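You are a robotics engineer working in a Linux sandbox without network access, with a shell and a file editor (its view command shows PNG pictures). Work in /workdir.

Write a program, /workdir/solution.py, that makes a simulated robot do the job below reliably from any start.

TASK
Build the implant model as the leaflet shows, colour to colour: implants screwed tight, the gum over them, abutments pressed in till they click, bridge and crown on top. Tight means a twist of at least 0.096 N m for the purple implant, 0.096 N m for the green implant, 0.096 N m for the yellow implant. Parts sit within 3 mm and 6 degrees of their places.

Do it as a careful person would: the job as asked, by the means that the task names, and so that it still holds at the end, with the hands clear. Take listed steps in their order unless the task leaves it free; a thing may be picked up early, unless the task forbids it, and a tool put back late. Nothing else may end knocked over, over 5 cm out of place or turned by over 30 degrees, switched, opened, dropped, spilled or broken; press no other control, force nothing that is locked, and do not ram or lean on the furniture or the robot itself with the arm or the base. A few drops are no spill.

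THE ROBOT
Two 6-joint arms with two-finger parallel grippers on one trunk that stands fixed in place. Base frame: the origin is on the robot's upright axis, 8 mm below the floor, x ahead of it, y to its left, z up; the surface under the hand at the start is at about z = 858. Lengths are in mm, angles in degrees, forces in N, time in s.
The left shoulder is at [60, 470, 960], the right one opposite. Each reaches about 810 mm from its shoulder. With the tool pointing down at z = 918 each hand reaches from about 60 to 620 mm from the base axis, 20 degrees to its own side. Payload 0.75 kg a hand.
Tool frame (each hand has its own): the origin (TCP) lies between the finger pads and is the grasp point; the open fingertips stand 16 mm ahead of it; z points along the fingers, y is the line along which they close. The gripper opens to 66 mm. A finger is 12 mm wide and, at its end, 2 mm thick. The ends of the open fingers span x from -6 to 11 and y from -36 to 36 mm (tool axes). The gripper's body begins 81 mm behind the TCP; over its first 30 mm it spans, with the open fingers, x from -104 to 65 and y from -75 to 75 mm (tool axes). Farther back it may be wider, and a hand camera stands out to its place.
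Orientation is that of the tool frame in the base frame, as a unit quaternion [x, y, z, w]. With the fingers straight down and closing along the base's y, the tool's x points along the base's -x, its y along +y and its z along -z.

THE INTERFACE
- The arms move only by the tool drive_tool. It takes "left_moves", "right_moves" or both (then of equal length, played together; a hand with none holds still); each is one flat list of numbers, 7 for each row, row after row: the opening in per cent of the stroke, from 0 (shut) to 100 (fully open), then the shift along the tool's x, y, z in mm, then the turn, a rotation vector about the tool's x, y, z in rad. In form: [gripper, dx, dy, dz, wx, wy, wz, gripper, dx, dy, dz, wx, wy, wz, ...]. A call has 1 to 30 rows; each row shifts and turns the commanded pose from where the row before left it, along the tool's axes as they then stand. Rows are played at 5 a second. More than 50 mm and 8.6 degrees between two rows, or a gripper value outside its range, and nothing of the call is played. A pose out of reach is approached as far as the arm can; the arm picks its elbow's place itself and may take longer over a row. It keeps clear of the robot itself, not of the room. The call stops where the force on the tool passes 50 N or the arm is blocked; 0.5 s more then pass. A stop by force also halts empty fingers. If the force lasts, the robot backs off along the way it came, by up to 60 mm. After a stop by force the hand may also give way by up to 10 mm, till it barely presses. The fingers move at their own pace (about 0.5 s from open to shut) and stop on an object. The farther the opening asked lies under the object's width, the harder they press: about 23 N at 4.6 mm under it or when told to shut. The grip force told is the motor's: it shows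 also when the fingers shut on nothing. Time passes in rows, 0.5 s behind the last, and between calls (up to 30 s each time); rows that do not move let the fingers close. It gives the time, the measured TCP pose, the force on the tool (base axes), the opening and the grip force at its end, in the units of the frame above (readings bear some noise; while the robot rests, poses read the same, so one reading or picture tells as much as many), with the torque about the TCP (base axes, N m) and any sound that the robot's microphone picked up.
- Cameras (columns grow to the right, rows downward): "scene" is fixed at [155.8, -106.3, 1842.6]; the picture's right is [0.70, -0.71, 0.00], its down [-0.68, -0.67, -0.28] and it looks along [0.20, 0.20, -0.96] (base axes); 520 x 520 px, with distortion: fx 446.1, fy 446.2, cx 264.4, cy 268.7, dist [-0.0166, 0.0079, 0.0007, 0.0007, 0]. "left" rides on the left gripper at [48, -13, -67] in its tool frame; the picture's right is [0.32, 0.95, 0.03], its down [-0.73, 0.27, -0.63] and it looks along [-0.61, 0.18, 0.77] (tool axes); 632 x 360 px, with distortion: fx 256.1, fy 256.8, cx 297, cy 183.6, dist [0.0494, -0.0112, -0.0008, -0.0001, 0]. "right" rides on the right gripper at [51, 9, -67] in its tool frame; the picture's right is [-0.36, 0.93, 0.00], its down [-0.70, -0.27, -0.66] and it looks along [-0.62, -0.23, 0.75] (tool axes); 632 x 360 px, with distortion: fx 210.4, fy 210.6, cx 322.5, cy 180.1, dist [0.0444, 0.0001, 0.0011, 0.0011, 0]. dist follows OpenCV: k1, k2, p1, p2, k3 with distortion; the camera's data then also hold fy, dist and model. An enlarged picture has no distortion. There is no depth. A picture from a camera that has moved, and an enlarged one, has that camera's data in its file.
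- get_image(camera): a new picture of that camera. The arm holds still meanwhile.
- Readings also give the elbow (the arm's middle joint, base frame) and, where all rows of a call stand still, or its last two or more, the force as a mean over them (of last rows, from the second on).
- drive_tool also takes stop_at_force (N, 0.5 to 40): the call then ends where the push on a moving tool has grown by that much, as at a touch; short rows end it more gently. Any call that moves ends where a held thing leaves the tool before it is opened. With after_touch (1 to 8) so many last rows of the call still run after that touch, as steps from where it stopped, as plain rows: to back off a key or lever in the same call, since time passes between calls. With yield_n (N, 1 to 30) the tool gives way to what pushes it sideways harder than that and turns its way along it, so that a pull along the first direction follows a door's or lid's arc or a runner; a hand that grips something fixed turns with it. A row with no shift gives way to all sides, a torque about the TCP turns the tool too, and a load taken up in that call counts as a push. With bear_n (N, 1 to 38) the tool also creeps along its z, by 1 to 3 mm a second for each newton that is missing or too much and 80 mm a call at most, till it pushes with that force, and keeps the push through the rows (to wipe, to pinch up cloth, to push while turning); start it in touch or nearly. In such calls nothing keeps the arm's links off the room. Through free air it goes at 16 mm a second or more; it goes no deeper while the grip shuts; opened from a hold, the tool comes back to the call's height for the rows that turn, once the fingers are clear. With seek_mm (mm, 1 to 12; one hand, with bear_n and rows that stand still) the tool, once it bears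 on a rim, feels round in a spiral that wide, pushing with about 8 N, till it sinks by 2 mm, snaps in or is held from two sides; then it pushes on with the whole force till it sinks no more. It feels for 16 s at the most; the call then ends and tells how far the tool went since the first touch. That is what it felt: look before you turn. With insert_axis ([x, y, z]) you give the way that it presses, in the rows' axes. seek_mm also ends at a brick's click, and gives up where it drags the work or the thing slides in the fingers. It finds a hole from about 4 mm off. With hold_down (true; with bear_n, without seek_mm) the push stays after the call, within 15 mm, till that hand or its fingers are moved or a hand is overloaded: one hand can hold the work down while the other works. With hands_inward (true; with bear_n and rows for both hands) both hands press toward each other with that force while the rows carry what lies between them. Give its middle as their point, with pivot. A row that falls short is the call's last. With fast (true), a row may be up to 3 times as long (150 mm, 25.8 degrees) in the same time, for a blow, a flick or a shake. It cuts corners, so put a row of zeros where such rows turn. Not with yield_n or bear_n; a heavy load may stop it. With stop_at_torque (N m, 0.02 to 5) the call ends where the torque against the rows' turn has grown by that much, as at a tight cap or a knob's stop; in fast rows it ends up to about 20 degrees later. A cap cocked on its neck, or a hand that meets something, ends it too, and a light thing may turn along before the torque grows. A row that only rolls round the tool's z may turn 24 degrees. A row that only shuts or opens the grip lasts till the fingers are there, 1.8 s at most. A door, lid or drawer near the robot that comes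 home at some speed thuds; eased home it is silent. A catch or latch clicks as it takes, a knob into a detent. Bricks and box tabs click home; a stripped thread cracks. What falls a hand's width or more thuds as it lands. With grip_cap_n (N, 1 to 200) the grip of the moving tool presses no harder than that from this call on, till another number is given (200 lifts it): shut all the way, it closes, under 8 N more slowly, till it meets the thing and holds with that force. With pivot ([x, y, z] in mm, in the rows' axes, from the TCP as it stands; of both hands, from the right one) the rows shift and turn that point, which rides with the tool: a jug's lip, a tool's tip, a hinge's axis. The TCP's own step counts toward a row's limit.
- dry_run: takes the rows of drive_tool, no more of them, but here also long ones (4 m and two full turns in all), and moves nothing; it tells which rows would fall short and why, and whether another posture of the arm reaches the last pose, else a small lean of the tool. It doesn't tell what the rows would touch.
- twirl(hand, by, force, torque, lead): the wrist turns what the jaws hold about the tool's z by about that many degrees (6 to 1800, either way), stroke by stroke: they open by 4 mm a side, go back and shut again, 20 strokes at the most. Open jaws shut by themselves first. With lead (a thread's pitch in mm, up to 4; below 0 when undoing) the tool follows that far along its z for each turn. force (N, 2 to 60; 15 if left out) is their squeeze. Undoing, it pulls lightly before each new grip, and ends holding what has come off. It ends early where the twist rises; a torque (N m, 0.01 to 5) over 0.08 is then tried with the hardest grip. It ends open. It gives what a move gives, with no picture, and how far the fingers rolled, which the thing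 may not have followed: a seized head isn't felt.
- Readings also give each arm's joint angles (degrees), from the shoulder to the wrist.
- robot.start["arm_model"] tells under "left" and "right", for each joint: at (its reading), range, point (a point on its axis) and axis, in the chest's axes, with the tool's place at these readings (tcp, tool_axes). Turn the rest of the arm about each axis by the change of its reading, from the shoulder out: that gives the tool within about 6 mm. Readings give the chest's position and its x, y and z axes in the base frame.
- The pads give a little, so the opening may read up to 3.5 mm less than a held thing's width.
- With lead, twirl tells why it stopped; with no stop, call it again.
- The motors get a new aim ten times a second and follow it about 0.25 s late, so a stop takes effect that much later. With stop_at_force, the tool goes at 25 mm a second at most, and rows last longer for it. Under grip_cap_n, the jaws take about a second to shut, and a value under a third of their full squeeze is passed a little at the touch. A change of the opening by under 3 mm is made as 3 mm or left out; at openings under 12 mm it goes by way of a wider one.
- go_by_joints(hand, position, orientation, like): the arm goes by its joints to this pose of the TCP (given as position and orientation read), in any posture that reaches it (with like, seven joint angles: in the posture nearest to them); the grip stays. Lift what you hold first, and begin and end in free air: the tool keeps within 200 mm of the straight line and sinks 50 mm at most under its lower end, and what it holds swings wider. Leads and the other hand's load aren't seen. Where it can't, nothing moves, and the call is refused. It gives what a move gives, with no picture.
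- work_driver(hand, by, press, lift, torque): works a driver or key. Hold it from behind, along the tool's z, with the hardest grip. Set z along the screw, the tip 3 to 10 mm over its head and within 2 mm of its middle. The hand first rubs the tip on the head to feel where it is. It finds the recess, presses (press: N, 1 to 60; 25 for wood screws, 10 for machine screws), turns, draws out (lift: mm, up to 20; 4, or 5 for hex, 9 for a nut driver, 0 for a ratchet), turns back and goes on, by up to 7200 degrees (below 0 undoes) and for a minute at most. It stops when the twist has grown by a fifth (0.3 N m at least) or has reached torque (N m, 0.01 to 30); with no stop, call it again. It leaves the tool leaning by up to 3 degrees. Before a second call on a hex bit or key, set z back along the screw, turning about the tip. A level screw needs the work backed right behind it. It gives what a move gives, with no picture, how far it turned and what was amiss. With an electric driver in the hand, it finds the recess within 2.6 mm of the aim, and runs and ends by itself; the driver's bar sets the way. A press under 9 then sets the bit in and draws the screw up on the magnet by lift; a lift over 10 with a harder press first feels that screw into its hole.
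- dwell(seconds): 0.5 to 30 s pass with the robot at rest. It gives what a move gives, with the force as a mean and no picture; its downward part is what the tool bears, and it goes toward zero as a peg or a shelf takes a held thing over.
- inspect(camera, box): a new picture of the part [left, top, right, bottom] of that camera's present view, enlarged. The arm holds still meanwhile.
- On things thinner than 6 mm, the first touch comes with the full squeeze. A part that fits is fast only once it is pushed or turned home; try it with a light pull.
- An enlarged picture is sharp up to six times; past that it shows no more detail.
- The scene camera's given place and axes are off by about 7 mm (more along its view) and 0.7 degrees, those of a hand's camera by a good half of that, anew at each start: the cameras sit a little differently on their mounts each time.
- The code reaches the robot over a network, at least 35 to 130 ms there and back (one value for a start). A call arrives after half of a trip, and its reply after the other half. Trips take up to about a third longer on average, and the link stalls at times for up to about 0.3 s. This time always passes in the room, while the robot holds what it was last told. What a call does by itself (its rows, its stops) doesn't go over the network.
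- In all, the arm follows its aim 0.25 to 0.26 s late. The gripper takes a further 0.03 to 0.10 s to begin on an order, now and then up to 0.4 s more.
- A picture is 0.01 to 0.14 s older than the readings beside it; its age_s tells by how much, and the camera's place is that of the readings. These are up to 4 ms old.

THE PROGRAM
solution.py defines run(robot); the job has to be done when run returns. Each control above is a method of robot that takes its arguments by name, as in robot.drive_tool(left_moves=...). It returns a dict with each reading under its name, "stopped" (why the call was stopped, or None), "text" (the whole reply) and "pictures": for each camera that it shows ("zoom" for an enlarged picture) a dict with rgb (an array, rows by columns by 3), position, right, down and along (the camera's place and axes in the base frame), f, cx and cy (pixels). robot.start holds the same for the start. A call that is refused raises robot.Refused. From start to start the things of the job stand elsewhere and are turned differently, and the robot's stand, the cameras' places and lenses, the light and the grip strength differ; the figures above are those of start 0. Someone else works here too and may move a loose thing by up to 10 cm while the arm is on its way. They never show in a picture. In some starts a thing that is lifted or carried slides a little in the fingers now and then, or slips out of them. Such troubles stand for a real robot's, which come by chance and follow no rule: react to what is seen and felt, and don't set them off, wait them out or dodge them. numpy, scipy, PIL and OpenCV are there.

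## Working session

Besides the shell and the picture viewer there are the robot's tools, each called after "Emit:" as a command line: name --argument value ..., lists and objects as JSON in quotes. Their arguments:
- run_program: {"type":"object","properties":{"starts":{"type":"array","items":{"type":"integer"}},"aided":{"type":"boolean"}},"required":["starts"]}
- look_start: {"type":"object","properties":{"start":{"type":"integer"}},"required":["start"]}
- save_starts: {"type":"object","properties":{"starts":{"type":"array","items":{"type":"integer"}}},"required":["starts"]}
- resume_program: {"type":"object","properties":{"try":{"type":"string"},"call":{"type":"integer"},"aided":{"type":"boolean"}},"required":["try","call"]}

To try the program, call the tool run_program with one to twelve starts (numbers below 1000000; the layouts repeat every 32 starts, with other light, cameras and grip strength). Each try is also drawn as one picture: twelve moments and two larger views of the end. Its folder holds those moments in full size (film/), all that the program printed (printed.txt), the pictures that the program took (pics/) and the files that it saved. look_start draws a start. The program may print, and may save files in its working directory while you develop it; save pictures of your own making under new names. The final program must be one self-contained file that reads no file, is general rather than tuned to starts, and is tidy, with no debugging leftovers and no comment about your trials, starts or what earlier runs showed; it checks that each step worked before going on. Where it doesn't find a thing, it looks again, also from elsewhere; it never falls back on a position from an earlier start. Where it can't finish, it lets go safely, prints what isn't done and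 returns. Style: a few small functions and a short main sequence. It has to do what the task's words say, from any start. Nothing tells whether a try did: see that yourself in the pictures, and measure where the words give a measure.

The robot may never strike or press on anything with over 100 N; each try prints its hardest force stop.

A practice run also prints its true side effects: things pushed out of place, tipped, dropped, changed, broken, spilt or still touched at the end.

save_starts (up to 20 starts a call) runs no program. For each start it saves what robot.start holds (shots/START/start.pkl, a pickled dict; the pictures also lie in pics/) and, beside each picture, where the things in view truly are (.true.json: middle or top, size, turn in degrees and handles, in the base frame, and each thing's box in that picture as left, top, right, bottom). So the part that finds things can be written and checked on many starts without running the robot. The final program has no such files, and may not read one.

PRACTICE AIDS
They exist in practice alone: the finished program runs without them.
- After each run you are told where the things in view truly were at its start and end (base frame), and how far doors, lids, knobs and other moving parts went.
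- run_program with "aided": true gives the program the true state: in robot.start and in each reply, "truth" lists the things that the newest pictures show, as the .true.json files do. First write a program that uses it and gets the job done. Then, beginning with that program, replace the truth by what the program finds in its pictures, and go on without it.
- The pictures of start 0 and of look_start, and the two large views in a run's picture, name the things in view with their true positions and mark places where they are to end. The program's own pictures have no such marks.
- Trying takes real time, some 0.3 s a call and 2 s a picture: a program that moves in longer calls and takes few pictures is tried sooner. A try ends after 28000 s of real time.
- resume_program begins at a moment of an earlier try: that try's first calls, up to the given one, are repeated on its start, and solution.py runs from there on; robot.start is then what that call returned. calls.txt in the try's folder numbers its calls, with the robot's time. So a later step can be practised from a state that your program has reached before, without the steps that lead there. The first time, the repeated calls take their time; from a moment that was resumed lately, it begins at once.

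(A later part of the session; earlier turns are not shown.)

```bash
cd /workdir; cat src/70*.py src/80*.py
```

```text
# ---------------------------------------------------------------- choosing grasps

HOVER = 24.0
Grasp = collections.namedtuple("Grasp", "tool width merit")
Reach = collections.namedtuple("Reach", "score arm tool opening width place")
SNUG, ROOMY, CRAMPED = [(4, 0)], [(7, 0)], [(7, 0), (3.5, 0), (6, 3), (6, -3)]


def grasp(point, facing, lean, roll, depth):
    """The tool's pose on a part: the pads close on a point, `depth` mm ahead of the TCP."""
    return pose(turn(Z, facing) @ turn(X, roll) @ turn(Y, 180 + lean), point) @ pose(position=(-3.3, 0, -depth))


def round_grasps(part):
    """Across the part, best with its lower end towards the camera, or end to end.

    Each seat: height, radius, the leans from the axis, depths and merit."""
    shank = 7 + COLOURS.index(part.colour)
    seats, blind = {"implant": ([(37, 12, 0, 180, (6, 9), 0), (40, 12, 0, 60, (10.5,), -3),
                                 (19, shank, 75, 180, (8, 11), -3), (9, shank, 60, 180, (10,), -5)], 1),
                    "abutment": ([(22.5, 7, 0, 90, (9.5, 11), 0), (10.5, 11, 0, 180, (8, 11), -3)], 3)}[part.kind]
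    for height, radius, least, most, depths, merit in seats:
        for lean, depth in itertools.product(np.arange(-172.5, 181, 7.5), depths):
            if least <= abs(lean) <= most:
                yield Grasp(grasp(height * part.scale * Z, 0, lean, 0, depth), 2 * radius * part.scale,
                            merit - .6 * (depth - depths[0]) - blind * (35 < lean < 95))
    for facing, depth in itertools.product((0, 180), (9, 12)):
        tool = pose(turn(X, 90), part.shape.middle) @ grasp(0 * Z, facing, 0, 0, depth)
        yield Grasp(tool, 2 * part.shape.half[2], -8)


def flat_grasps(part):
    """Across the part; a bridge also from top to bottom. Each seat: place along the part, facing and merit."""
    seats, height, width, depth = {"gum": ([(15, 0, 0), (40, 0, -2), (-42, 0, -2)], 8, 48, 10),
                                   "bridge": ([(0, 0, 0), (42, 0, -4), (-42, 0, -4)], 16, 38, 6),
                                   "crown": ([(0, 0, 0), (0, 90, -3)], 16, 37.5, 6)}[part.kind]
    leans = range(-50, 51, 10) if part.kind == "gum" else range(-170, 181, 10)
    for (x, facing, merit), flip, lean in itertools.product(seats, (0, 180), leans):
        point, merit = np.array([x, 0, height]) * part.scale, merit - (min(abs(lean), 60) / 40) ** 2
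        for roll in (0, -12, 12):
            yield Grasp(grasp(point, facing + flip, lean, roll, depth), width * part.scale, merit - abs(roll) / 2)
        if part.kind == "bridge":
            yield Grasp(grasp(point, flip, lean, 90, 14), 33 * part.scale, merit)


def stand_grasps(stand):
    half = stand.shape.half
    for face, x, flip, lean in itertools.product(range(4), (0, -40, 40), (0, 180), (0, -20, 20, -40, 40)):
        width, height = half[[2, 1] if face % 2 else [1, 2]]
        tool = pose(turn(X, 90 * face), stand.shape.middle) @ grasp([x, 0, height - 7], flip, lean, 0, 8)
        yield Grasp(tool, 2 * width, -abs(x) / 20)


@functools.lru_cache(None)
def grasps(thing):
    kind = round_grasps if thing.round else stand_grasps if thing.kind == "stand" else flat_grasps
    return Grasp(*map(np.array, zip(*kind(thing))))


def twins(part, place):
    """The poses in which the part looks just the same."""
    if part.round:
        place = pose(turn(Z, heading(place[:, 2])) @ turn(Y, angle(place[:3, 2], Z)), place[:3, 3])
    return place @ pose(turn(Z, np.arange(0, 360, 15 if part.round else 180 if part.colour == "ivory" else 360)))


def raised(tools, height):
    """Tool poses drawn up in the plane of the fingers."""
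    up = Z - tools[..., :3, 1] * tools[..., 2:3, 1]
    return pose(tools[..., :3, :3], tools[..., :3, 3] + height * up / norm(up, axis=-1, keepdims=True))


def straddles(part, place, tools, opening):
    """Whether the open fingers pass by the part itself on their way down to these poses."""
    tips = hand_balls(opening)[hand_balls(opening)[:, 2] > -15]
    tools = np.array([raised(tools, height) for height in (0, 5, 10, 16)])
    points = tips[:, :3] @ tools[..., :3, :3].swapaxes(-1, -2) + tools[..., None, :3, 3]
    gaps = part.shape.room(place, points.reshape(-1, 3), np.resize(tips[:, 3], points.size // 3))
    return gaps.reshape(points.shape[:3]).min(axis=(0, 2)) > 1.5


def rate(bench, arm, part, place, tools, opening):
    """Scores tool poses at a part by their room, reach and lean; those that can't be had get minus infinity."""
    postures = np.array([arm.solve(raised(tools, height)) for height in (0, 9, HOVER)])
    margins, scores = joint_margin(postures).min(0), np.full(len(tools), -np.inf)
    some = np.flatnonzero(margins > 0)
    some = some[straddles(part, place, tools[some], opening)]
    if len(some):
        room = bench.room(arm, postures[:, some].reshape(-1, 6), opening, [part])
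        gaps, floor = np.reshape(room, (2, 3, -1)).min(1)
        floor += np.clip(bench.table - part.lowest(place), 0, 4)
        lean = np.degrees(np.arccos(-tools[some, 2, 2].clip(-1)))
        score = 4 * np.log(gaps.clip(1, 8) / 8) + 5 * (gaps - 1).clip(None, 0) + floor.clip(None, 0)
        score += (margins[some].clip(0, 10) - 10) / 4
        score -= (lean / 50) ** 2 + 6 * abs(tools[some, 2, 1])
        score += 2 * (apart(tools[some], part.favourite) < 14)
        score -= 4 * sum(apart(tools[some], missed) < 20 for missed in part.missed)
        scores[some] = np.where((gaps > -3) & (floor > -1.5), score, -np.inf)
    return scores


def reaches(bench, arm, part, place, spreads, only=None, roll=.6):
    """For each grasp of the part at that place, the best way for the arm to have it, if there is one.

    spreads: the gaps that the open fingers may leave on each side, with a sideways shift."""
    holds, found = grasps(part), {}
    which = np.arange(len(holds.tool)) if only is None else np.array(list(only), int)
    tools = (twins(part, place)[:, None] @ holds.tool[which]).reshape(-1, 4, 4)
    which = np.resize(which, len(tools))
    keep = (tools[:, 2, 2] < -.05) & (abs(tools[:, 2, 1]) < roll)
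    for (side, shift), width in itertools.product(spreads, set(holds.width[which[keep]])):
        some, opening = keep & (holds.width[which] == width), min(width + 2 * side, WIDEST)
        poses = tools[some] @ pose(position=shift * Y)
        scores = rate(bench, arm, part, place, poses, opening) - abs(shift) / 2 - abs(side - spreads[0][0]) / 2
        for k, tool, score in zip(which[some], poses, scores + holds.merit[which[some]]):
            if score > (found[k].score if k in found else -np.inf):
                found[k] = Reach(score, arm, tool, opening, width, place)
    return found


def carry_to(bench, arm, place, spreads):
    """The way to have the held part at a place without changing the grasp, if there is one."""
    like = apart(twins(arm.held, arm.held.place)[:, None] @ grasps(arm.held).tool, arm.tool).min(0).argmin()
    return reaches(bench, arm, arm.held, place, spreads, [like], .9 if toppled(arm.held) else .3).get(like)


def best_pair(takes, puts):
    """The best (score, take, put) that share a grasp."""
    pairs = [(takes[k].score + puts[k].score, takes[k], puts[k]) for k in takes.keys() & puts.keys()]
    return max(pairs, key=lambda pair: pair[0], default=(-np.inf, None, None))


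def clearance(thing, place, solids):
    points = np.linspace(thing.shape.corners[::5], np.roll(thing.shape.corners[::5], 7, axis=0), 9).reshape(-1, 3)
    return min(shape.room(at, apply(place, points), np.zeros(len(points))).min() for shape, at in solids)


def neighbours(part, things, distance):
    """Those of the things that are within a distance of the part, the nearest first."""
    gaps = {thing: clearance(part, part.place, [(thing.shape, thing.place)]) for thing in things}
    return [thing for thing in sorted(gaps, key=gaps.get) if gaps[thing] < distance]


def lies_on(thing, base):
    offset = (apply(inv(base.place), thing.middle()) - base.shape.middle) / base.shape.half
    return max(abs(offset[:2])) < 1 and offset[2] > .2


def toppled(part):
    """By how many degrees a bridge has rolled over, if it is too far to be set upright in one go."""
    roll = abs(heading(part.place[2, 2:0:-1]))
    return roll if part.kind == "bridge" and roll > 50 else 0


def rests(part):
    """How to lay a part down: as it mostly lies, or else a step nearer to that, from which it may topple on."""
    if part.kind == "crown" and part.place[2, 2] < .7:
        return [np.eye(3), turn(X, 90), turn(Y, 90)]
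    roll = max(step for step in (0, 36, 92, 125) if step <= .85 * toppled(part))
    return [turn(X, roll) @ part.attitudes[0]] * 3


def free_places(bench, part):
    """Poses on the table, clear of everything, in random order."""
    random, solids = np.random.default_rng(part.moves), bench.solids(part, *bench.arms)
    spots = bench.jaw.place[:3, 3] + random.uniform([-100, -330, 15], [170, 400, 15], (900, 3))
    sizes = np.full(len(spots), part.shape.half[1] + 12)
    gaps = np.min([shape.room(place, spots, sizes) for shape, place in solids], axis=0)
    spots = spots[(gaps > 15) & (bench.top.room(spots, 0 * sizes) < -25)]
    spots = spots[np.argsort(norm(spots - bench.jaw.place[:3, 3], axis=1) * random.uniform(.2, 1, len(spots)))]
    for spot, rest in itertools.product(spots, rests(part)):
        place = part.resting(turn(Z, random.uniform(0, 360)) @ rest, spot, bench.table + toppled(part) / 30)
        if clearance(part, place, solids) > 14:
            yield place


def insertions(bench, arm, part, goal):
    """The ways to have a part at its goal; a nearly straight arm counts less, as it can't be placed finely."""
    return {k: put._replace(score=put.score - max(43 - arm.solve(put.tool)[2], 0) ** 2 / 12)
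            for k, put in reaches(bench, arm, part, goal, SNUG, roll=.1).items()}


def plan_move(bench, part, goal, direct=True):
    """A take and a put: straight to the goal, or else to a place on the table from which the goal can be reached.

    As a last resort, to a place where its top faces the robot, near the other arm if that one is needed."""
    takes = {arm: reaches(bench, arm, part, part.place, CRAMPED) for arm in bench.arms}
    puts = {arm: insertions(bench, arm, part, goal) for arm in bench.arms}
    best = max((best_pair(takes[arm], puts[arm] if direct else {}) for arm in bench.arms), key=lambda pair: pair[0])
    roll = .9 if toppled(part) else .24
    for count, place in enumerate(itertools.islice(free_places(bench, part), 400)):
        if best[0] > -8 - count / 20 or not any(takes.values()):
            break
        there = {arm: reaches(bench, arm, part, place, ROOMY, {*takes[arm], *puts[arm]}, roll) for arm in bench.arms}
        onward = max(best_pair(there[arm], puts[arm])[0] for arm in bench.arms)
        for arm in bench.arms:
            score, take, put = best_pair(takes[arm], there[arm])
            resort = -50 - 8 * place[0, 2] - abs(place[1, 3]) / (80 if puts[arm] else 20)
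            best = max(best, (score / 2 + max(onward, resort) - 3, take, put), key=lambda pair: pair[0])
    return best[1:]


def plan_aside(bench, thing, part):
    """A take and a put that move a thing a little away from a part; a stand stays near where it first was."""
    solids, home, places = bench.solids(thing, part, *bench.arms), bench.homes[thing], []
    now = clearance(part, part.place, [(thing.shape, thing.place)])
    for way, far, spin in itertools.product(range(0, 360, 30), (15, 25, 35), (0, -12, 12)):
        place = moved(thing.place, np.r_[turn(Z, way)[:, 0] * far, 0, 0, spin])
        middle, turned = apply(place, thing.shape.middle), 90 - abs(90 - angle(place[:3, 0], home[:3, 0]))
        strays = thing.kind == "stand" and (norm(middle - apply(home, thing.shape.middle)) > 37 or turned > 15)
        gain = clearance(part, part.place, [(thing.shape, place)]) - now
        if gain > 7 and not strays and bench.top.room(middle[None], np.zeros(1)) < -5:
            places.append((gain + 3 * min(clearance(thing, place, solids), 5) - far / 10 - abs(spin) / 6, place))
    takes = {arm: reaches(bench, arm, thing, thing.place, CRAMPED) for arm in bench.arms}
    pairs = [(worth, best_pair(takes[arm], reaches(bench, arm, thing, place, SNUG, takes[arm])))
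             for worth, place in sorted(places, key=lambda p: -p[0])[:15] for arm in bench.arms]
    return max(pairs, key=lambda p: p[0] + p[1][0] / 2, default=(0, [None] * 3))[1][1:]


# ---------------------------------------------------------------- handling


def refit(thing, start, view, slack, axes=np.eye(3)):
    """Fits a thing from where it is thought to be, or else from where its colours are."""
    found = thing.fit(start, view, slack, 4, axes)
    if found[1] > .8:
        return found
    start = thing.fit(overlay(thing.shape, start, view, 15)[0], view, slack, 8, axes)[0]
    other = thing.fit(start, view, slack, 4, axes)
    return other if other[1] > found[1] + .1 else found


def visible(bench, arm, joints, thing):
    """How many points of a thing's outline the hand's camera would see from a posture."""
    tool = arm.tool_at(joints)
    hand = [(hand_shape(round(arm.width)), tool)] + ([(arm.held.shape, tool @ arm.grasp)] if arm.held else [])
    view = View(arm.camera.whole, tool @ arm.camera.mount, 1).behind(hand + bench.solids(thing, arm, arm.held))
    return len(outline(thing.shape, thing.place, view)[0])


def glimpse(bench, arm, thing):
    """Measures a thing anew with the hand's camera; tells whether it was about where it was thought to be."""
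    view = arm.camera.look(thing.corners(), 10).behind(bench.solids(thing))
    level = not thing.round and abs(thing.place[2, :3]).max() > .998
    found = refit(thing, thing.place, view, [5, 5, 3, .5, .5, 5] if level else [5, 5, 3, 10, 10, 10])
    if found[1] < (.7 if thing.round else .55) and thing.odd:
        anew = recognise(bench, thing, view, thing.middle(), heading(thing.place[:, 0]))
        found = max(found, anew, key=lambda f: f[1])
    if found[1] > .55:
        bench.found(thing, found[0])
    return found[1] > .55


def visit(bench, arm, thing, near):
    """Measures a thing from a posture with a good view, close to a given one; tells whether it was seen."""
    tool = arm.tool_at(near)
    beside = np.array([arm.solve(shifted(tool, side * tool[:3, 1])) for side in range(-75, 76, 25)])
    postures = [near, *free(bench, arm, beside, 10), *viewpoints(bench, arm, thing.middle(), (150, 240))[:40]]
    postures.sort(key=lambda joints: norm((joints - near) * SWEEP) - min(visible(bench, arm, joints, thing), 140))
    return any(travel(bench, arm, joints) and glimpse(bench, arm, thing) for joints in postures[:15:5])


def examine(bench, teeth):
    """Finds from several views at once how teeth lie, as their outline is much the same from any one side."""
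    def match(rotation):
        place = pose(rotation, teeth.middle()) @ pose(position=-teeth.shape.middle)
        for view in 2 * views:
            place = teeth.fit(place, view, [3, 3, 3, 6, 6, 6], 4)[0]
        return place, sum(teeth.fit(place, view, [2, 2, 2, .3, .3, .3], 3)[1] for view in views)

    arm = bench.nearest_arm(teeth.middle())
    arm.opening, views = WIDEST, []
    for joints in unlike(viewpoints(bench, arm, teeth.middle(), (150, 260)), arm.joints, 6):
        if travel(bench, arm, joints) and glimpse(bench, arm, teeth):
            views.append(arm.camera.look(teeth.corners(), 15).behind(bench.solids(teeth)))
    if views[1:]:
        rotations = [teeth.place[:3, :3], *teeth.attitudes, *teeth.odd]
        teeth.place = max(map(match, rotations), key=lambda found: found[1])[0]
    park(bench, arm)


def hover(bench, arm, posture):
    """Measures the jaw's place anew and takes the arm to a posture that depends on it."""
    return visit(bench, arm, bench.jaw, posture()) and travel(bench, arm, posture())


def check_hold(bench, arm):
    """Tells whether the part is seen in the hand, and measures how it sits, as it may have slid or swung."""
    part = arm.held
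    if not part or part.kind == "stand":
        return bool(part)
    view, axes = arm.camera.look(part.corners(), 12).behind(bench.solids(part)), arm.tool[:3, :3]
    best = part.fit(part.place, view, [2, .5, 2, 1.5, 6, 1.5], 4, axes)
    for swung, slid in itertools.product((0, 25, -25, 50, -50, 75, -75), (0 * Z, 7 * Z, 7 * X, -7 * X)):
        if best[1] > .72:
            break
        place = arm.tool @ pose(turn(Y, swung), PADS + slid) @ pose(position=-PADS) @ arm.grasp
        for reach in (8, 4):
            place, score = part.fit(place, view, [3, .7, 3, 2, 10, 2], reach, axes)
        best = (place, score) if score > best[1] + .08 else best
    if best[1] > .4:
        part.place, arm.grasp = best[0], inv(arm.tool) @ best[0]
    return best[1] > .4


def descend(arm, tool, height, tolerance):
    """Lines the hand up over a pose, then sinks on to it; tells whether nothing was in the way."""
    above = raised(tool, height)
    if abs(tool[2, 1]) < .1:
        above = arm.tool_at(arm.dipped(arm.solve(tool), -height))
    arm.settle(above, [tolerance, tolerance, 4, 2, 2, 2])
    arm.follow([arm.joints + arm.solve(tool) - arm.solve(above)], .15)
    if arm.tool[2, 3] - tool[2, 3] < 10:
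        arm.settle(tool, [1.5, 1.5, 1.2, 3, 3, 3], tries=5)
    return arm.tool[2, 3] - tool[2, 3] < 4 and not arm.bears()


def take_up(bench, part, take):
    arm, arm.opening = take.arm, take.opening
    park(bench, bench.other(arm))
    if travel(bench, arm, arm.solve(raised(take.tool, HOVER))) and descend(arm, take.tool, HOVER, 1.0):
        arm.grip(0)
        if abs(arm.width - take.width + 1.5) < 4.5:
            arm.held, arm.grasp, arm.source = part, inv(arm.tool) @ part.place, take
            arm.grasp[1, 3] -= apply(arm.grasp, part.shape.middle)[1]
            arm.rise(10 if part.kind == "stand" else 40)
            return check_hold(bench, arm) or bool(arm.held)
    part.missed.append(take.tool)
    let_go(arm, min(arm.width + 6, take.opening))
    return False


def let_go(arm, opening, height=40):
    arm.held = None
    arm.grip(opening)
    if abs(arm.tool[2, 1]) > .3:
        arm.follow([arm.solve(raised(arm.tool, height))], .2)
    arm.dip(-height, .3)


def fetch(bench, part, plan):
    """Takes a part in hand, planning anew after each close look; returns where it is to be put."""
    take, put = plan()
    for leeway in (16, 24, 32, np.inf, np.inf):
        arm = take.arm if take else bench.nearest_arm(part.middle())
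        park(bench, bench.other(arm))
        if take:
            arm.opening, part.favourite = take.opening, take.tool
            if not travel(bench, arm, arm.solve(raised(take.tool, HOVER + 14))):
                part.missed.append(take.tool)
        if not (take and glimpse(bench, arm, part) or visit(bench, arm, part, arm.joints) or sweep(bench, part)):
            break
        for other in neighbours(part, [bench.jaw, *bench.loose(part)], 20):
            if visible(bench, arm, arm.joints, other) > 40:
                glimpse(bench, arm, other)
        take, put = plan()
        if take is None:
            break
        if take.arm is arm and apart(take.tool, part.favourite) < leeway:
            return put if take_up(bench, part, take) else None
    return None


def tool_for(part, grasp, place, like):
    """The tool pose, nearest to a given one, that brings a part in that grasp to a place."""
    held = like @ grasp
    if part.round:
        return pose(swing(held[:3, 2], place[:3, 2]) @ held[:3, :3], place[:3, 3]) @ inv(grasp)
    return min(twins(part, place), key=lambda twin: apart(twin, held)) @ inv(grasp)


def set_down(bench, put):
    """Lowers the held part to a resting place and lets go."""
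    arm, part = put.arm, put.arm.held
    joints = arm.solve(tool_for(part, arm.grasp, put.place, put.tool))
    arrived = attainable(bench, arm, joints, 10) and travel(bench, arm, arm.dipped(joints, -15))
    if arrived and (check_hold(bench, arm) or arm.held):
        arm.dip(part.lowest(part.place) - part.lowest(put.place) + 3)
        let_go(arm, put.opening)
        part.moves += 1


def lay_down(arm):
    """Lowers the held part on to whatever is under it and lets go."""
    before = np.inf
    while arm.tool[2, 3] < before - 3:
        before = arm.tool[2, 3]
        arm.dip(8)
    let_go(arm, arm.source.opening)


def put_away(bench):
    """Lays whatever is still in a hand on a free spot of the table, or where it came from, or right where it is."""
    for arm in (arm for arm in bench.arms if arm.held):
        puts = (carry_to(bench, arm, place, ROOMY) for place in itertools.islice(free_places(bench, arm.held), 400))
        for put in [*itertools.islice(filter(None, puts), 0 if arm.held.kind == "stand" else 2), arm.source]:
            if arm.held:
                set_down(bench, put)
        if arm.held:
            lay_down(arm)


def shift_by_plan(bench, thing, plan):
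    if put := fetch(bench, thing, plan):
        set_down(bench, put)
    return put is not None


def make_room(bench, part):
    """Moves the nearest thing that hems a part in a little away from it; tells whether there was one to move."""
    return any(shift_by_plan(bench, thing, lambda: plan_aside(bench, thing, part))
               for thing in neighbours(part, bench.loose(part), 16) if not lies_on(part, thing))
```

```bash
cd /workdir; cat src/90*.py; echo ------; cat dev/hooks.py; echo -----; cat exp/all.py
```

```text
# ---------------------------------------------------------------- the steps of the job

CLICK_FORCE = 45
STIFF, TIGHT = .12, .3  # N m at the wrist's motor, of which about .05 is its own friction
INSIDE = {"implant": 8, "gum": 10, "abutment": 4.5, "bridge": 10, "crown": 6}
PRESS_AT = {"gum": (5, 0, 15), "abutment": (0, 0, 30), "bridge": (0, 0, 26), "crown": (0, 0, 26)}


def goal_of(bench, part):
    return bench.seat(part, max(SEATED[part.kind], -14))


def height(bench, part):
    """How far the part is above its seat."""
    return (inv(bench.seat(part, SEATED[part.kind])) @ part.place)[2, 3]


def unclicked(bench, *newest):
    """Whether one of the abutments put in was not heard to click, or was heard to pop out again."""
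    mounted = sum(part.kind == "abutment" and part.level is not None for part in bench.things.values())
    return mounted + len(newest) > sum(arm.clicks for arm in bench.arms)


def press(bench, arm, part, least, most):
    """Lowers and pushes the held part, then eases off; tells whether it has found its way in.

    It gets the least force in any case, and once it is inside, up to the most or till it clicks."""
    clicks = arm.clicks
    arm.dip(height(bench, part))
    for force in range(0, most, 3):
        if not arm.held or arm.clicks > clicks or most < CLICK_FORCE and height(bench, part) < 1:
            break
        if force > least and height(bench, part) > INSIDE[part.kind] or not arm.push(3, part.middle()):
            break
    arm.ease()
    return arm.clicks > clicks or arm.held and height(bench, part) < INSIDE[part.kind]


def caught(bench, part):
    """Whether a part's foot has at least entered the mouth of its place."""
    return height(bench, part) < (ENTRY[part.kind] - SEATED[part.kind]) * part.scale - 1.5


def fingertip_posture(bench, part, point):
    """The arm and its most upright posture that set the shut fingertips on a point of a part."""
    for lean, arm, facing in itertools.product(range(0, 61, 10), bench.arms, (0, 90, -90, 45, -45)):
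        tool = pose(turn(Z, heading(point - arm.shoulder)) @ turn(Y, 180 - lean) @ turn(Z, facing), point)
        joints = arm.solve(tool @ pose(position=(3 * np.sign(tool[2, 0].round(1)) - 4, 0, -16)))
        if joint_margin(joints) > 3 and bench.room(arm, joints[None], 0, [part, bench.jaw, *bench.arms])[0] > 4:
            return arm, joints
    raise Trouble(f"the {part.name} is out of reach for pressing")


def press_on(bench, part, most, along=0):
    """Presses on a part in its place with the shut fingertips, till a click or up to a force."""
    point = apply(goal_of(bench, part), (PRESS_AT[part.kind] + along * X) * part.scale)
    arm, joints = fingertip_posture(bench, part, point)
    park(bench, bench.other(arm))
    arm.opening, clicks = 0, arm.clicks
    if travel(bench, arm, arm.dipped(joints, -30)):
        arm.settle(arm.tool_at(arm.dipped(joints, -20)), [.7, .7, 3, 3, 3, 5], 16 * Z)
        arm.dip(20)
        for _ in range(0, most, 3):
            if arm.clicks == clicks and apply(arm.tool, 16 * Z)[2] > point[2] - 6:
                arm.push(3, point)
        arm.ease()
        arm.dip(-30)


def sits(bench, arm, part):
    """Whether the part, now let go, is seen in its hole, or level on its seat."""
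    view = arm.camera.look(part.corners(), 10).behind(bench.solids(part))
    place, score = refit(part, part.place, view, [1, 1, 2, 2, 2, 4])
    if score < .7:
        place, score = max((place, score), in_place(bench, part, view, part.middle()), key=lambda found: found[1])
    if score > (.45 if part.round else .75):
        part.place = place
    elif not visit(bench, arm, part, view_along(bench, arm, part.middle(), (150, 220), X - Z)):
        return False
    off = min((gap(twin, part.place) for twin in twins(part, bench.seat(part, SEATED[part.kind]))), key=norm)
    if part.round:
        return np.all(abs(off) < [6, 6, 14, 12, 12, 180])
    return np.all(abs(off) < [5, 5, 5, 4, 4, 4]) and off[2] < 2.5


def within_reach(bench, arm, put):
    """Whether the held part can be brought to its place as it now sits in the hand."""
    return attainable(bench, arm, arm.solve(tool_for(arm.held, arm.grasp, goal_of(bench, arm.held), put.tool)), 3)


def roomiest(bench, arm, part):
    """The opening that keeps the fingers farthest from both the part and its surroundings."""
    def least_gap(opening):
        return min(bench.room(arm, arm.joints[None], opening, [part])[0][0], (opening - arm.source.width) / 2).round()

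    return max(np.minimum(arm.source.width + np.array([20, 16, 12, 8]), WIDEST), key=least_gap)


def insert(bench, part, put):
    """Lowers the held part on to its place and lets go once it is in; tells whether it is."""
    arm, planned = put.arm, inv(put.tool) @ put.place

    def above(clearance, aside=(0, 0, 0)):
        tool = tool_for(part, arm.grasp, bench.seat(part, ENTRY[part.kind] - 3), put.tool)
        return arm.dipped(arm.solve(shifted(tool, aside)), -3 - clearance)

    for aside in (0 * X, 0 * X, *turn(Z, [0, 180, 90, 270, 45, 225, 135, 315]) @ (1.6 * X)):
        if not (hover(bench, arm, lambda: above(32)) and check_hold(bench, arm) and within_reach(bench, arm, put)):
            break
        arm.follow([above(32), above(5)], .3)
        arm.settle(arm.tool_at(above(5, aside)), [.5, .5, 2, 1.2, 1.2, 4 if part.round else .5], arm.grasp[:3, 3])
        most = CLICK_FORCE if part.kind == "abutment" and norm((arm.grasp - planned)[:3, 3]) < 9 else 6
        inside = arm.held and press(bench, arm, part, 6, most)
        if inside or arm.held and caught(bench, part) and press(bench, arm, part, 15, most):
            let_go(arm, roomiest(bench, arm, part))
            return True
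        arm.follow([above(12)], .2)
    return False


def on_head(arm, part, lean, rolls):
    """Postures that hold an implant's head, the hand leaning and rolled round the implant by these angles."""
    facings = pose(turn(Z, heading(part.middle() - arm.shoulder) - np.asarray(rolls)), part.place[:3, 3])
    return arm.solve(facings @ grasp(40 * part.scale * Z, 0, -lean, 0, 10.5))


def longest_stroke(bench, part):
    """The arm, its lean and the first and last angle of the longest free stroke round an implant."""
    found, rolls = [], np.arange(-160, 161, 4)
    for arm, lean in itertools.product(bench.arms, range(0, 46, 5)):
        postures = on_head(arm, part, lean, rolls)
        barred = rolls[(joint_margin(postures) < 0) | (bench.room(arm, postures, 34, [part, *bench.arms])[0] < 1)]
        first, last = max(barred[barred <= 0], default=-164) + 4, min(barred[barred >= 0], default=164) - 4
        if last - first > 30:
            found.append((last - first - 2 * lean, arm, lean, first, last))
    if not found:
        raise Trouble(f"the {part.name} is out of reach for turning")
    return max(found, key=lambda stroke: stroke[0])[1:]


def twist(arm):
    return -np.dot(arm.reply[f"{arm.name}_moment"], arm.tool[:3, 2])


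def stroke(bench, arm, part, lean, roll, last):
    """Turns the gripped implant on, bearing down so that the jaw stays put, in small steps near the end.

    Returns how sure it is to be tight: 2 for a hard stop, 1 for a stiff stretch, on which the pads may slip."""
    stiff = []
    while roll < last and len(stiff) < 9:
        near = part.level < 2 - SHANK_LENGTH
        step = min(48 if not near else 6 if not stiff else 2 if stiff[-1] < TIGHT else .7, last - roll)
        bench.fix(part, max(part.level - PITCH * step / 360, -SHANK_LENGTH))
        if not arm.follow(on_head(arm, part, lean, np.linspace(roll, roll + step, 7)[1:]), .8, 5):
            break
        if arm.width < 24 * part.scale - 4:
            break
        roll += step
        stiff = stiff + [twist(arm)] if near and twist(arm) > STIFF or len(stiff) > 4 else []
        if stiff and (min(stiff[-2:]) > TIGHT or stiff[-1] > 1.3 * TIGHT):
            return 2
    return int(len(stiff) > 4 and max(stiff) > (STIFF + TIGHT) / 2)


def tighten(bench, part):
    """Screws an implant in, stroke by stroke, until it is felt tight in more than one grip."""
    arm, lean, first, last = longest_stroke(bench, part)
    park(bench, bench.other(arm))
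    arm.opening, sure, before = 34, 0, bench.jaw.place
    for _ in range(1500 // (last - first) + 4):
        start = max(first, -20) if sure else first
        if not hover(bench, arm, lambda: arm.dipped(on_head(arm, part, lean, start), -HOVER)):
            break
        jaw_turned, before = gap(bench.jaw.place, before)[5] > 4, bench.jaw.place
        if sure and jaw_turned:
            return True
        descend(arm, arm.tool_at(on_head(arm, part, lean, start)), HOVER, 1.2)
        gripped = arm.grip(0) and abs(arm.width - 24 * part.scale + 1) < 2.2
        felt = gripped and stroke(bench, arm, part, lean, start, last)
        sure = felt and sure + felt
        arm.ease()
        let_go(arm, 34, HOVER)
        if sure > 2 or not gripped:
            break
    return sure > 2


def screw_in(bench, part):
    """Tells whether the implant got tight, or else that it isn't in its hole after all."""
    level = SEATED[part.kind]
    for _ in range(4):
        bench.fix(part, level)
        if tighten(bench, part):
            return True
        refresh(bench, bench.jaw)
        level, part.level = part.level, None
        if not sits(bench, bench.nearest_arm(part.middle()), part):
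            return False
    raise Trouble(f"the {part.name} did not get tight")


def secure(bench, arm, part):
    """Finishes a part that has been put in its place; tells whether it is tight, clicked in or right down."""
    if part.kind == "implant":
        return sits(bench, arm, part) and screw_in(bench, part)
    if part.kind == "abutment":
        if unclicked(bench, part) and sits(bench, arm, part):
            press_on(bench, part, CLICK_FORCE)
        return not unclicked(bench, part)
    if sits(bench, arm, part):
        return True
    viewpoint = arm.joints
    press_on(bench, part, 15)
    part.place, arm.opening = shifted(part.place, -height(bench, part) * Z), WIDEST
    park(bench, bench.other(arm))
    return travel(bench, arm, viewpoint) and sits(bench, arm, part)


def clear_way(bench, part, eager):
    """Moves what lies on the part or on the jaw, or stands too near for a good grasp; tells whether it did."""
    for other in bench.loose(part):
        if other.kind in SEATED and (lies_on(other, part) or lies_on(other, bench.jaw)):
            if shift_by_plan(bench, other, lambda: plan_move(bench, other, goal_of(bench, other), direct=False)):
                return True
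    take = plan_move(bench, part, goal_of(bench, part))[0]
    return (eager or take is None or take.score < -7.5) and make_room(bench, part)


def mount(bench, part):
    """Gets a part on to its place from wherever it lies, by way of the table if it needs another grasp."""
    for attempt in range(16):
        refresh(bench, part)
        if part.colour == "ivory" and (attempt or part.place[2, 2] < .9):
            examine(bench, part)
        goal = goal_of(bench, part)
        put = not clear_way(bench, part, attempt > 5) and fetch(bench, part, lambda: plan_move(bench, part, goal))
        if put and put.place is not goal:
            set_down(bench, put)
        elif put and within_reach(bench, put.arm, put) and insert(bench, part, put) and secure(bench, put.arm, part):
            return bench.fix(part, -SHANK_LENGTH if part.kind == "implant" else SEATED[part.kind])
        put_away(bench)
    raise Trouble(f"the {part.name} would not go on its place")


def click_again(bench, teeth):
    """Presses on the teeth, over their abutments, if one of these has popped out meanwhile."""
    for along in (-42, 42, -42, 42) if teeth.kind == "bridge" else (0, 0):
        if unclicked(bench):
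            press_on(bench, teeth, CLICK_FORCE, along)
    if unclicked(bench):
        print(f"An abutment under the {teeth.name} has not clicked in again.")


def run(robot):
    bench = Bench(robot)
    steps = [f"{c} implant" for c in COLOURS] + ["gum"] + [f"{c} abutment" for c in COLOURS] + ["bridge", "crown"]
    try:
        prepare(bench)
        while steps:
            part = bench.things[steps[0]]
            mount(bench, part)
            if part.colour == "ivory":
                click_again(bench, part)
            steps.pop(0)
    except (Trouble, robot.Refused) as trouble:
        print(f"Stopped: {trouble}. Not done: {', '.join(steps)}.")
    with contextlib.suppress(Trouble, robot.Refused):
        put_away(bench)
        park(bench)
------

# ======== DEV HOOKS
import sys,time,pickle,os,traceback
np.set_printoptions(precision=1,suppress=True,linewidth=200)
class Spy:
    def __init__(s,robot):
        s.robot=robot;s.n=0;s.start=robot.start;s.Refused=robot.Refused;s.T={};s.clock=0;s.see(robot.start);s.t0=time.time();s.pic=0;s.log=open('moves.txt','w',buffering=1)
    def see(s,r):
        s.T.update({t['name']:t for t in r.get('truth') or []});s.clock=r.get('clock',s.clock)
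    def __getattr__(s,name):
        def f(**k):
            s.n+=1;r=getattr(s.robot,name)(**k);s.see(r);s.pic+=name in('inspect','get_image')
            extra=[l for l in r['text'].split('\n') if l and not l.startswith(('clock','left_','right_','chest','left joints','right joints','stops so far','hardest press'))] if name not in('inspect','get_image') else []
            h=k.get('hand') or ('left' if 'left_moves' in k else 'right' if 'right_moves' in k else None)
            if h: print(s.n,*[x.name for x in traceback.extract_stack()[::-1] if x.name not in ("f","g","drive","<genexpr>","play","jump")][:2],h[0],r[h+'_position'],np.delete(r[h+'_joint angles'],2),r[h+'_gripper_width'],'F',r[h+'_contact_force'],r[h+'_moment'],file=s.log)
            if extra or r['stopped']: print('   <%d %s>'%(s.n,name),r['stopped'] or '','' if r['stopped'] else ' | '.join(extra)[:200])
            return r
        return f
SPY=None
def short(v):
    if isinstance(v,(Thing,Arm,Camera)): return v.name
    if isinstance(v,np.ndarray) and v.shape==(4,4): return '%s t%.1f/%.0f h%.1f'%(v[:3,3],angle(v[:3,2],Z),heading(v[:3,2]),heading(v[:3,0]))
    if isinstance(v,float): return '%.2f'%v
    if isinstance(v,(Bench,View)): return ''
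    if isinstance(v,(tuple,list)): return '('+' '.join(short(x) for x in v[:9]).strip()+')'
    return str(v)[:90]
DEPTH=[0]
def trace(*names,enter=False):
    for name in names:
        owner,_,n=name.rpartition('.')
        if not owner and n not in globals(): continue
        f=getattr(globals()[owner],n) if owner else globals()[n]
        def g(*a,f=f,n=n,**k):
            head=lambda:'%s[%d %.0fs] %s%s'%(' '*DEPTH[0],SPY.n,SPY.clock,n,short(a))
            if enter: print(head())
            DEPTH[0]+=1
            try: r=f(*a,**k)
            except Exception as e: print(' '*DEPTH[0],n,'RAISED',repr(e)[:200]);raise
            finally: DEPTH[0]-=1
            if not enter: print(head(),'->',short(r))
            elif r is not None: print(' '*DEPTH[0],n,'->',short(r))
            return r
        setattr(globals()[owner],n,g) if owner else globals().update({n:g})
def drawn(v,items):
    im=np.ascontiguousarray(np.uint8(np.clip(v.rgb[:,:,::-1],0,255)))
    for sh,T in items:
        for u in v.project(apply(T,sh.between(outline(sh,T,v)[0]))): cv2.circle(im,(int(u[0]*16),int(u[1]*16)),16,(0,0,255),-1,cv2.LINE_AA,4)
    return im
_fit=Thing.fit;BEST={}
def fit_hook(self,start,view,*a):
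    r=_fit(self,start,view,*a);key='fits/%04d_%s.jpg'%(SPY.n,self.name.replace(' ','_'))
    if r[1]>=BEST.get(key,0):
        BEST[key]=r[1];im=drawn(view,[(self.shapes[-1],r[0])]);cv2.putText(im,'%.2f'%r[1],(4,im.shape[0]-8),0,.8,(0,0,255),2);cv2.imwrite(key,im)
    return r
Thing.fit=fit_hook
TRUE={'jaw':'jawbone model','gum':'gum mask','bridge':'dental bridge','crown':'single crown','tall stand':'implant stand','low stand':'abutment stand','leaflet':'implant model leaflet'}
def compare(b,names=None):
    j=SPY.T.get('jawbone model');o=b.jaw.middle()-j['centre'] if j else np.zeros(3)
    for n,t in b.things.items():
        if names and n not in names: continue
        r=SPY.T.get(TRUE.get(n,n))
        print('  =',n,None if t.place is None else short(t.place),*(['| err',None if t.place is None else t.middle()-o-r['centre'],'true',r['centre'],r['tilt'],r['yaw']] if r else []))
def snapshot(b):
    st=dict(table=b.table,things={n:{k:v for k,v in vars(t).items() if k not in('shape','shapes','models','attitudes','odd')} for n,t in b.things.items()},
      cams=[(c.mount,c.whites,c.whole) for c in [a.camera for a in b.arms]+[b.scene]],
      arms=[dict({k:getattr(a,k) for k in('offsets','slack','opening','grasp','aim','clicks')},held=a.held and a.held.name) for a in b.arms],
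      reply={k:v for a in b.arms for k,v in a.reply.items() if k.startswith(a.name)},n=SPY.n,T=SPY.T,extra={},homes={t.name:p for t,p in b.homes.items()},top=b.top.corners)
    pickle.dump(st,open('state_%d.pkl'%SPY.n,'wb'));print('SNAPSHOT',SPY.n)
def restore(robot,path):
    st=pickle.load(open(path,'rb'));M={'first lamp':'right lamp','second lamp':'left lamp'}
    for key in ('things','homes'): st[key]={M.get(n,n):(dict(v,name=M.get(n,n)) if key=='things' else v) for n,v in st.get(key,{}).items()}
    robot.start={**st['reply'],'pictures':dict(zip(('left','right','scene'),[c[2] for c in st['cams']]))};robot.n=st['n'];robot.T={**st['T'],**robot.T}
    robot.start['clock']=0;b=Bench(robot);b.table=st['table'];b.top=Piece(st['top']);b.homes={b.things[n]:p for n,p in st.get('homes',{}).items()}
    for n,d in st['things'].items(): vars(b.things[n]).update(d);b.things[n].resize(d['scale'])
    b.fence_off(pole_model,[t.place for t in b.things.values() if t.kind=='lamp' and t.place is not None])
    if b.things['gum'].level is not None: b.fix(b.things['gum'],0)
    for c,d in zip([a.camera for a in b.arms]+[b.scene],st['cams']): c.mount,c.whites=d[:2]
    for a,d in zip(b.arms,st['arms']): vars(a).update(d);a.held=b.things.get(d['held']);a.note(robot.start)
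    return b
def begin(robot):
    global SPY
    sys.stdout=open('out.txt','w',buffering=1);os.makedirs('fits',exist_ok=True);SPY=Spy(robot);return SPY
def st(arm,tag=''): print('   ',tag,SPY.n,'tool',short(arm.tool),'lag',np.round(arm.aim+arm.offsets-arm.joints,1),'w',arm.width,'F',arm.reply[arm.name+'_contact_force'],arm.reply[arm.name+'_moment'],arm.held and short(inv(B.seat(arm.held,0))@arm.held.place) or '')
def tr(b,*names):
    b.scene.look(b.jaw.corners(),20)
    print('    T',*[(n,r['centre'],r['tilt'],r['yaw']) for n in ('jaw',)+names for r in [SPY.T[TRUE.get(n,n)]]])
def after(name,f):
    owner,_,n=name.rpartition('.');o=getattr(globals()[owner],n) if owner else globals()[n]
    def g(*a,**k):
        r=o(*a,**k);f(*a);return r
    setattr(globals()[owner],n,g) if owner else globals().update({n:g})

def wrap(d): return (d+180)%360-180
-----

def quiet(name,good=True):
    def f(*a,o=globals()[name],**k):
        r=o(*a,**k)
        if bool(r)!=good: print('%s[%d %.0fs] %s%s ->'%(' '*DEPTH[0],SPY.n,SPY.clock,name,short(a)),r)
        return r
    globals()[name]=f
for n in ('glimpse','travel','check_hold','descend','take_up','visit','attainable'): quiet(n)
trace('roomiest','longest_stroke','sweep','press','sits','plan_aside','press_on');after('sits',lambda b,a,p:print('   sits',short(inv(b.seat(p,0))@p.place)));quiet('search')
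_short=short
def short(v):
    if isinstance(v,Reach): return '<%.1f %s %s t%.0f o%.0f w%.0f>'%(v.score,v.arm.name,v.tool[:3,3].round(),180-angle(v.tool[:3,2],Z),v.opening,v.width)
    return _short(v)
_pm=plan_move
def plan_move(b,p,g,**k):
    t=time.time();r=_pm(b,p,g,**k)
    if sys._getframe(1).f_code.co_name=='clear_way' and r[0] and r[0].score>-7.5: return r
    print('  [%d] plan'%SPY.n,short(p.place),short(r),'GOAL' if r[1] and r[1].place is g else 'stage','%.1fs'%(time.time()-t));return r
trace('tighten','insert','set_down','mount',enter=True)
after('press',lambda b,a,p,l,m:st(a,'pressed %d'%m))
after('check_hold',lambda b,a:print('   [%d] grasp'%SPY.n,short(a.grasp),a.width))
TW={};_tw=twist
after('twist',lambda a:TW.update({SPY.n:round(100*_tw(a))}))
_stroke=stroke
def stroke(b,a,p,*x):
    r=_stroke(b,a,p,*x)
    if r or max(TW.values(),default=0)>15: print('   tw',*list(TW.values())[-14:],'->',r,'level %.1f'%p.level,'z %.0f'%(apply(inv(p.place),apply(a.tool,[3.3,0,10.5]))[2]/p.scale),'w',a.width,'jaw',b.jaw.place[:2,3],'%.1f'%heading(b.jaw.place[:,0]))
    TW.clear();return r
after('refresh',lambda b,p:(compare(b,[p.name]),snapshot(b)))
after('prepare',lambda b:(print('scale',b.jaw.scale),compare(b)))
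_refit=refit
def refit(t,start,v,slack,axes=np.eye(3)):
    r=_refit(t,start,v,slack,axes);who=sys._getframe(1).f_code.co_name
    if who!='glimpse' and r[1]<.7: print('   [%d] low score'%SPY.n,who,round(r[1],2))
    if t.colour=='ivory' or r[1]<.8:
        pickle.dump(dict(name=t.name,scale=t.scale,who=who,rgb=np.float16(v.rgb),camera=v.camera,f=v.f,centre=v.centre,start=start,slack=slack,axes=axes,result=r,
          blockers=[([(p.corners,p.colour,p.sign) for p in s.pieces],pl) for s,pl in v.blockers]),open('fits/%04d_%s.pkl'%(SPY.n,t.kind),'wb'))
    return r
_ch=check_hold
def check_hold(b,a):
    p=a.held;g=a.grasp;r=_ch(b,a)
    if p and p.kind!='stand':
        sc=BEST.get('fits/%04d_%s.jpg'%(SPY.n,p.name.replace(' ','_')),0);d=gap(g@pose(position=apply(inv(g),PADS)),a.grasp@pose(position=apply(inv(g),PADS)))
        if sc<.6 or norm(d[:3])>4 or norm(d[3:])>12: print('   [%d] hold'%SPY.n,round(sc,2),d.round())
    return r
def verdict(b):
    overview(b);T=SPY.T;j=T.get('jawbone model')
    if not j: return
    s=j['size'][0]/210;R=turn(Z,j['yaw']);bad=[]
    for n,t in b.things.items():
        if t.kind not in SEATED: continue
        r=T.get(TRUE.get(n,n))
        if not r: bad.append(n+' unseen');continue
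        x={"gum": 0, "bridge": 21, "crown": -63}.get(t.kind, HOLE_X.get(t.colour));z=57+dict(implant=-8,gum=7.5,abutment=20,bridge=33.5,crown=33.5)[t.kind]-28.5
        e=(np.array(r['centre'])-j['centre'])@R-s*np.array([x,0,z]);print('  V',n,e,r['tilt'],wrap(r['yaw']-j['yaw']))
        if norm(e)>2.5 or r['tilt']>3 or not t.round and abs((r['yaw']-j['yaw']+90)%180-90)>4: bad.append(n)
    print('VERDICT',bad or 'OK',unclicked(b));print('VERDICT',len(bad) or 'OK',unclicked(b),file=sys.__stdout__)
_run=run;_Bench=Bench;RESUME=None
def run(robot):
    robot=begin(robot)
    class Bn(_Bench):
        def __new__(c,r):
            global B;globals()['Bench']=_Bench;B=restore(r,RESUME) if RESUME else _Bench(r);return B
    globals()['Bench']=Bn
    if RESUME:
        m=mount
        globals().update(prepare=lambda b:0,mount=lambda b,p:p.level is None and m(b,p))
    try: _run(robot)
    except Exception: print(traceback.format_exc())
    verdict(B);print('real',time.time()-robot.t0)
after('examine',lambda b,p:(print('  [%d] examined'%SPY.n),compare(b,[p.name])))
```

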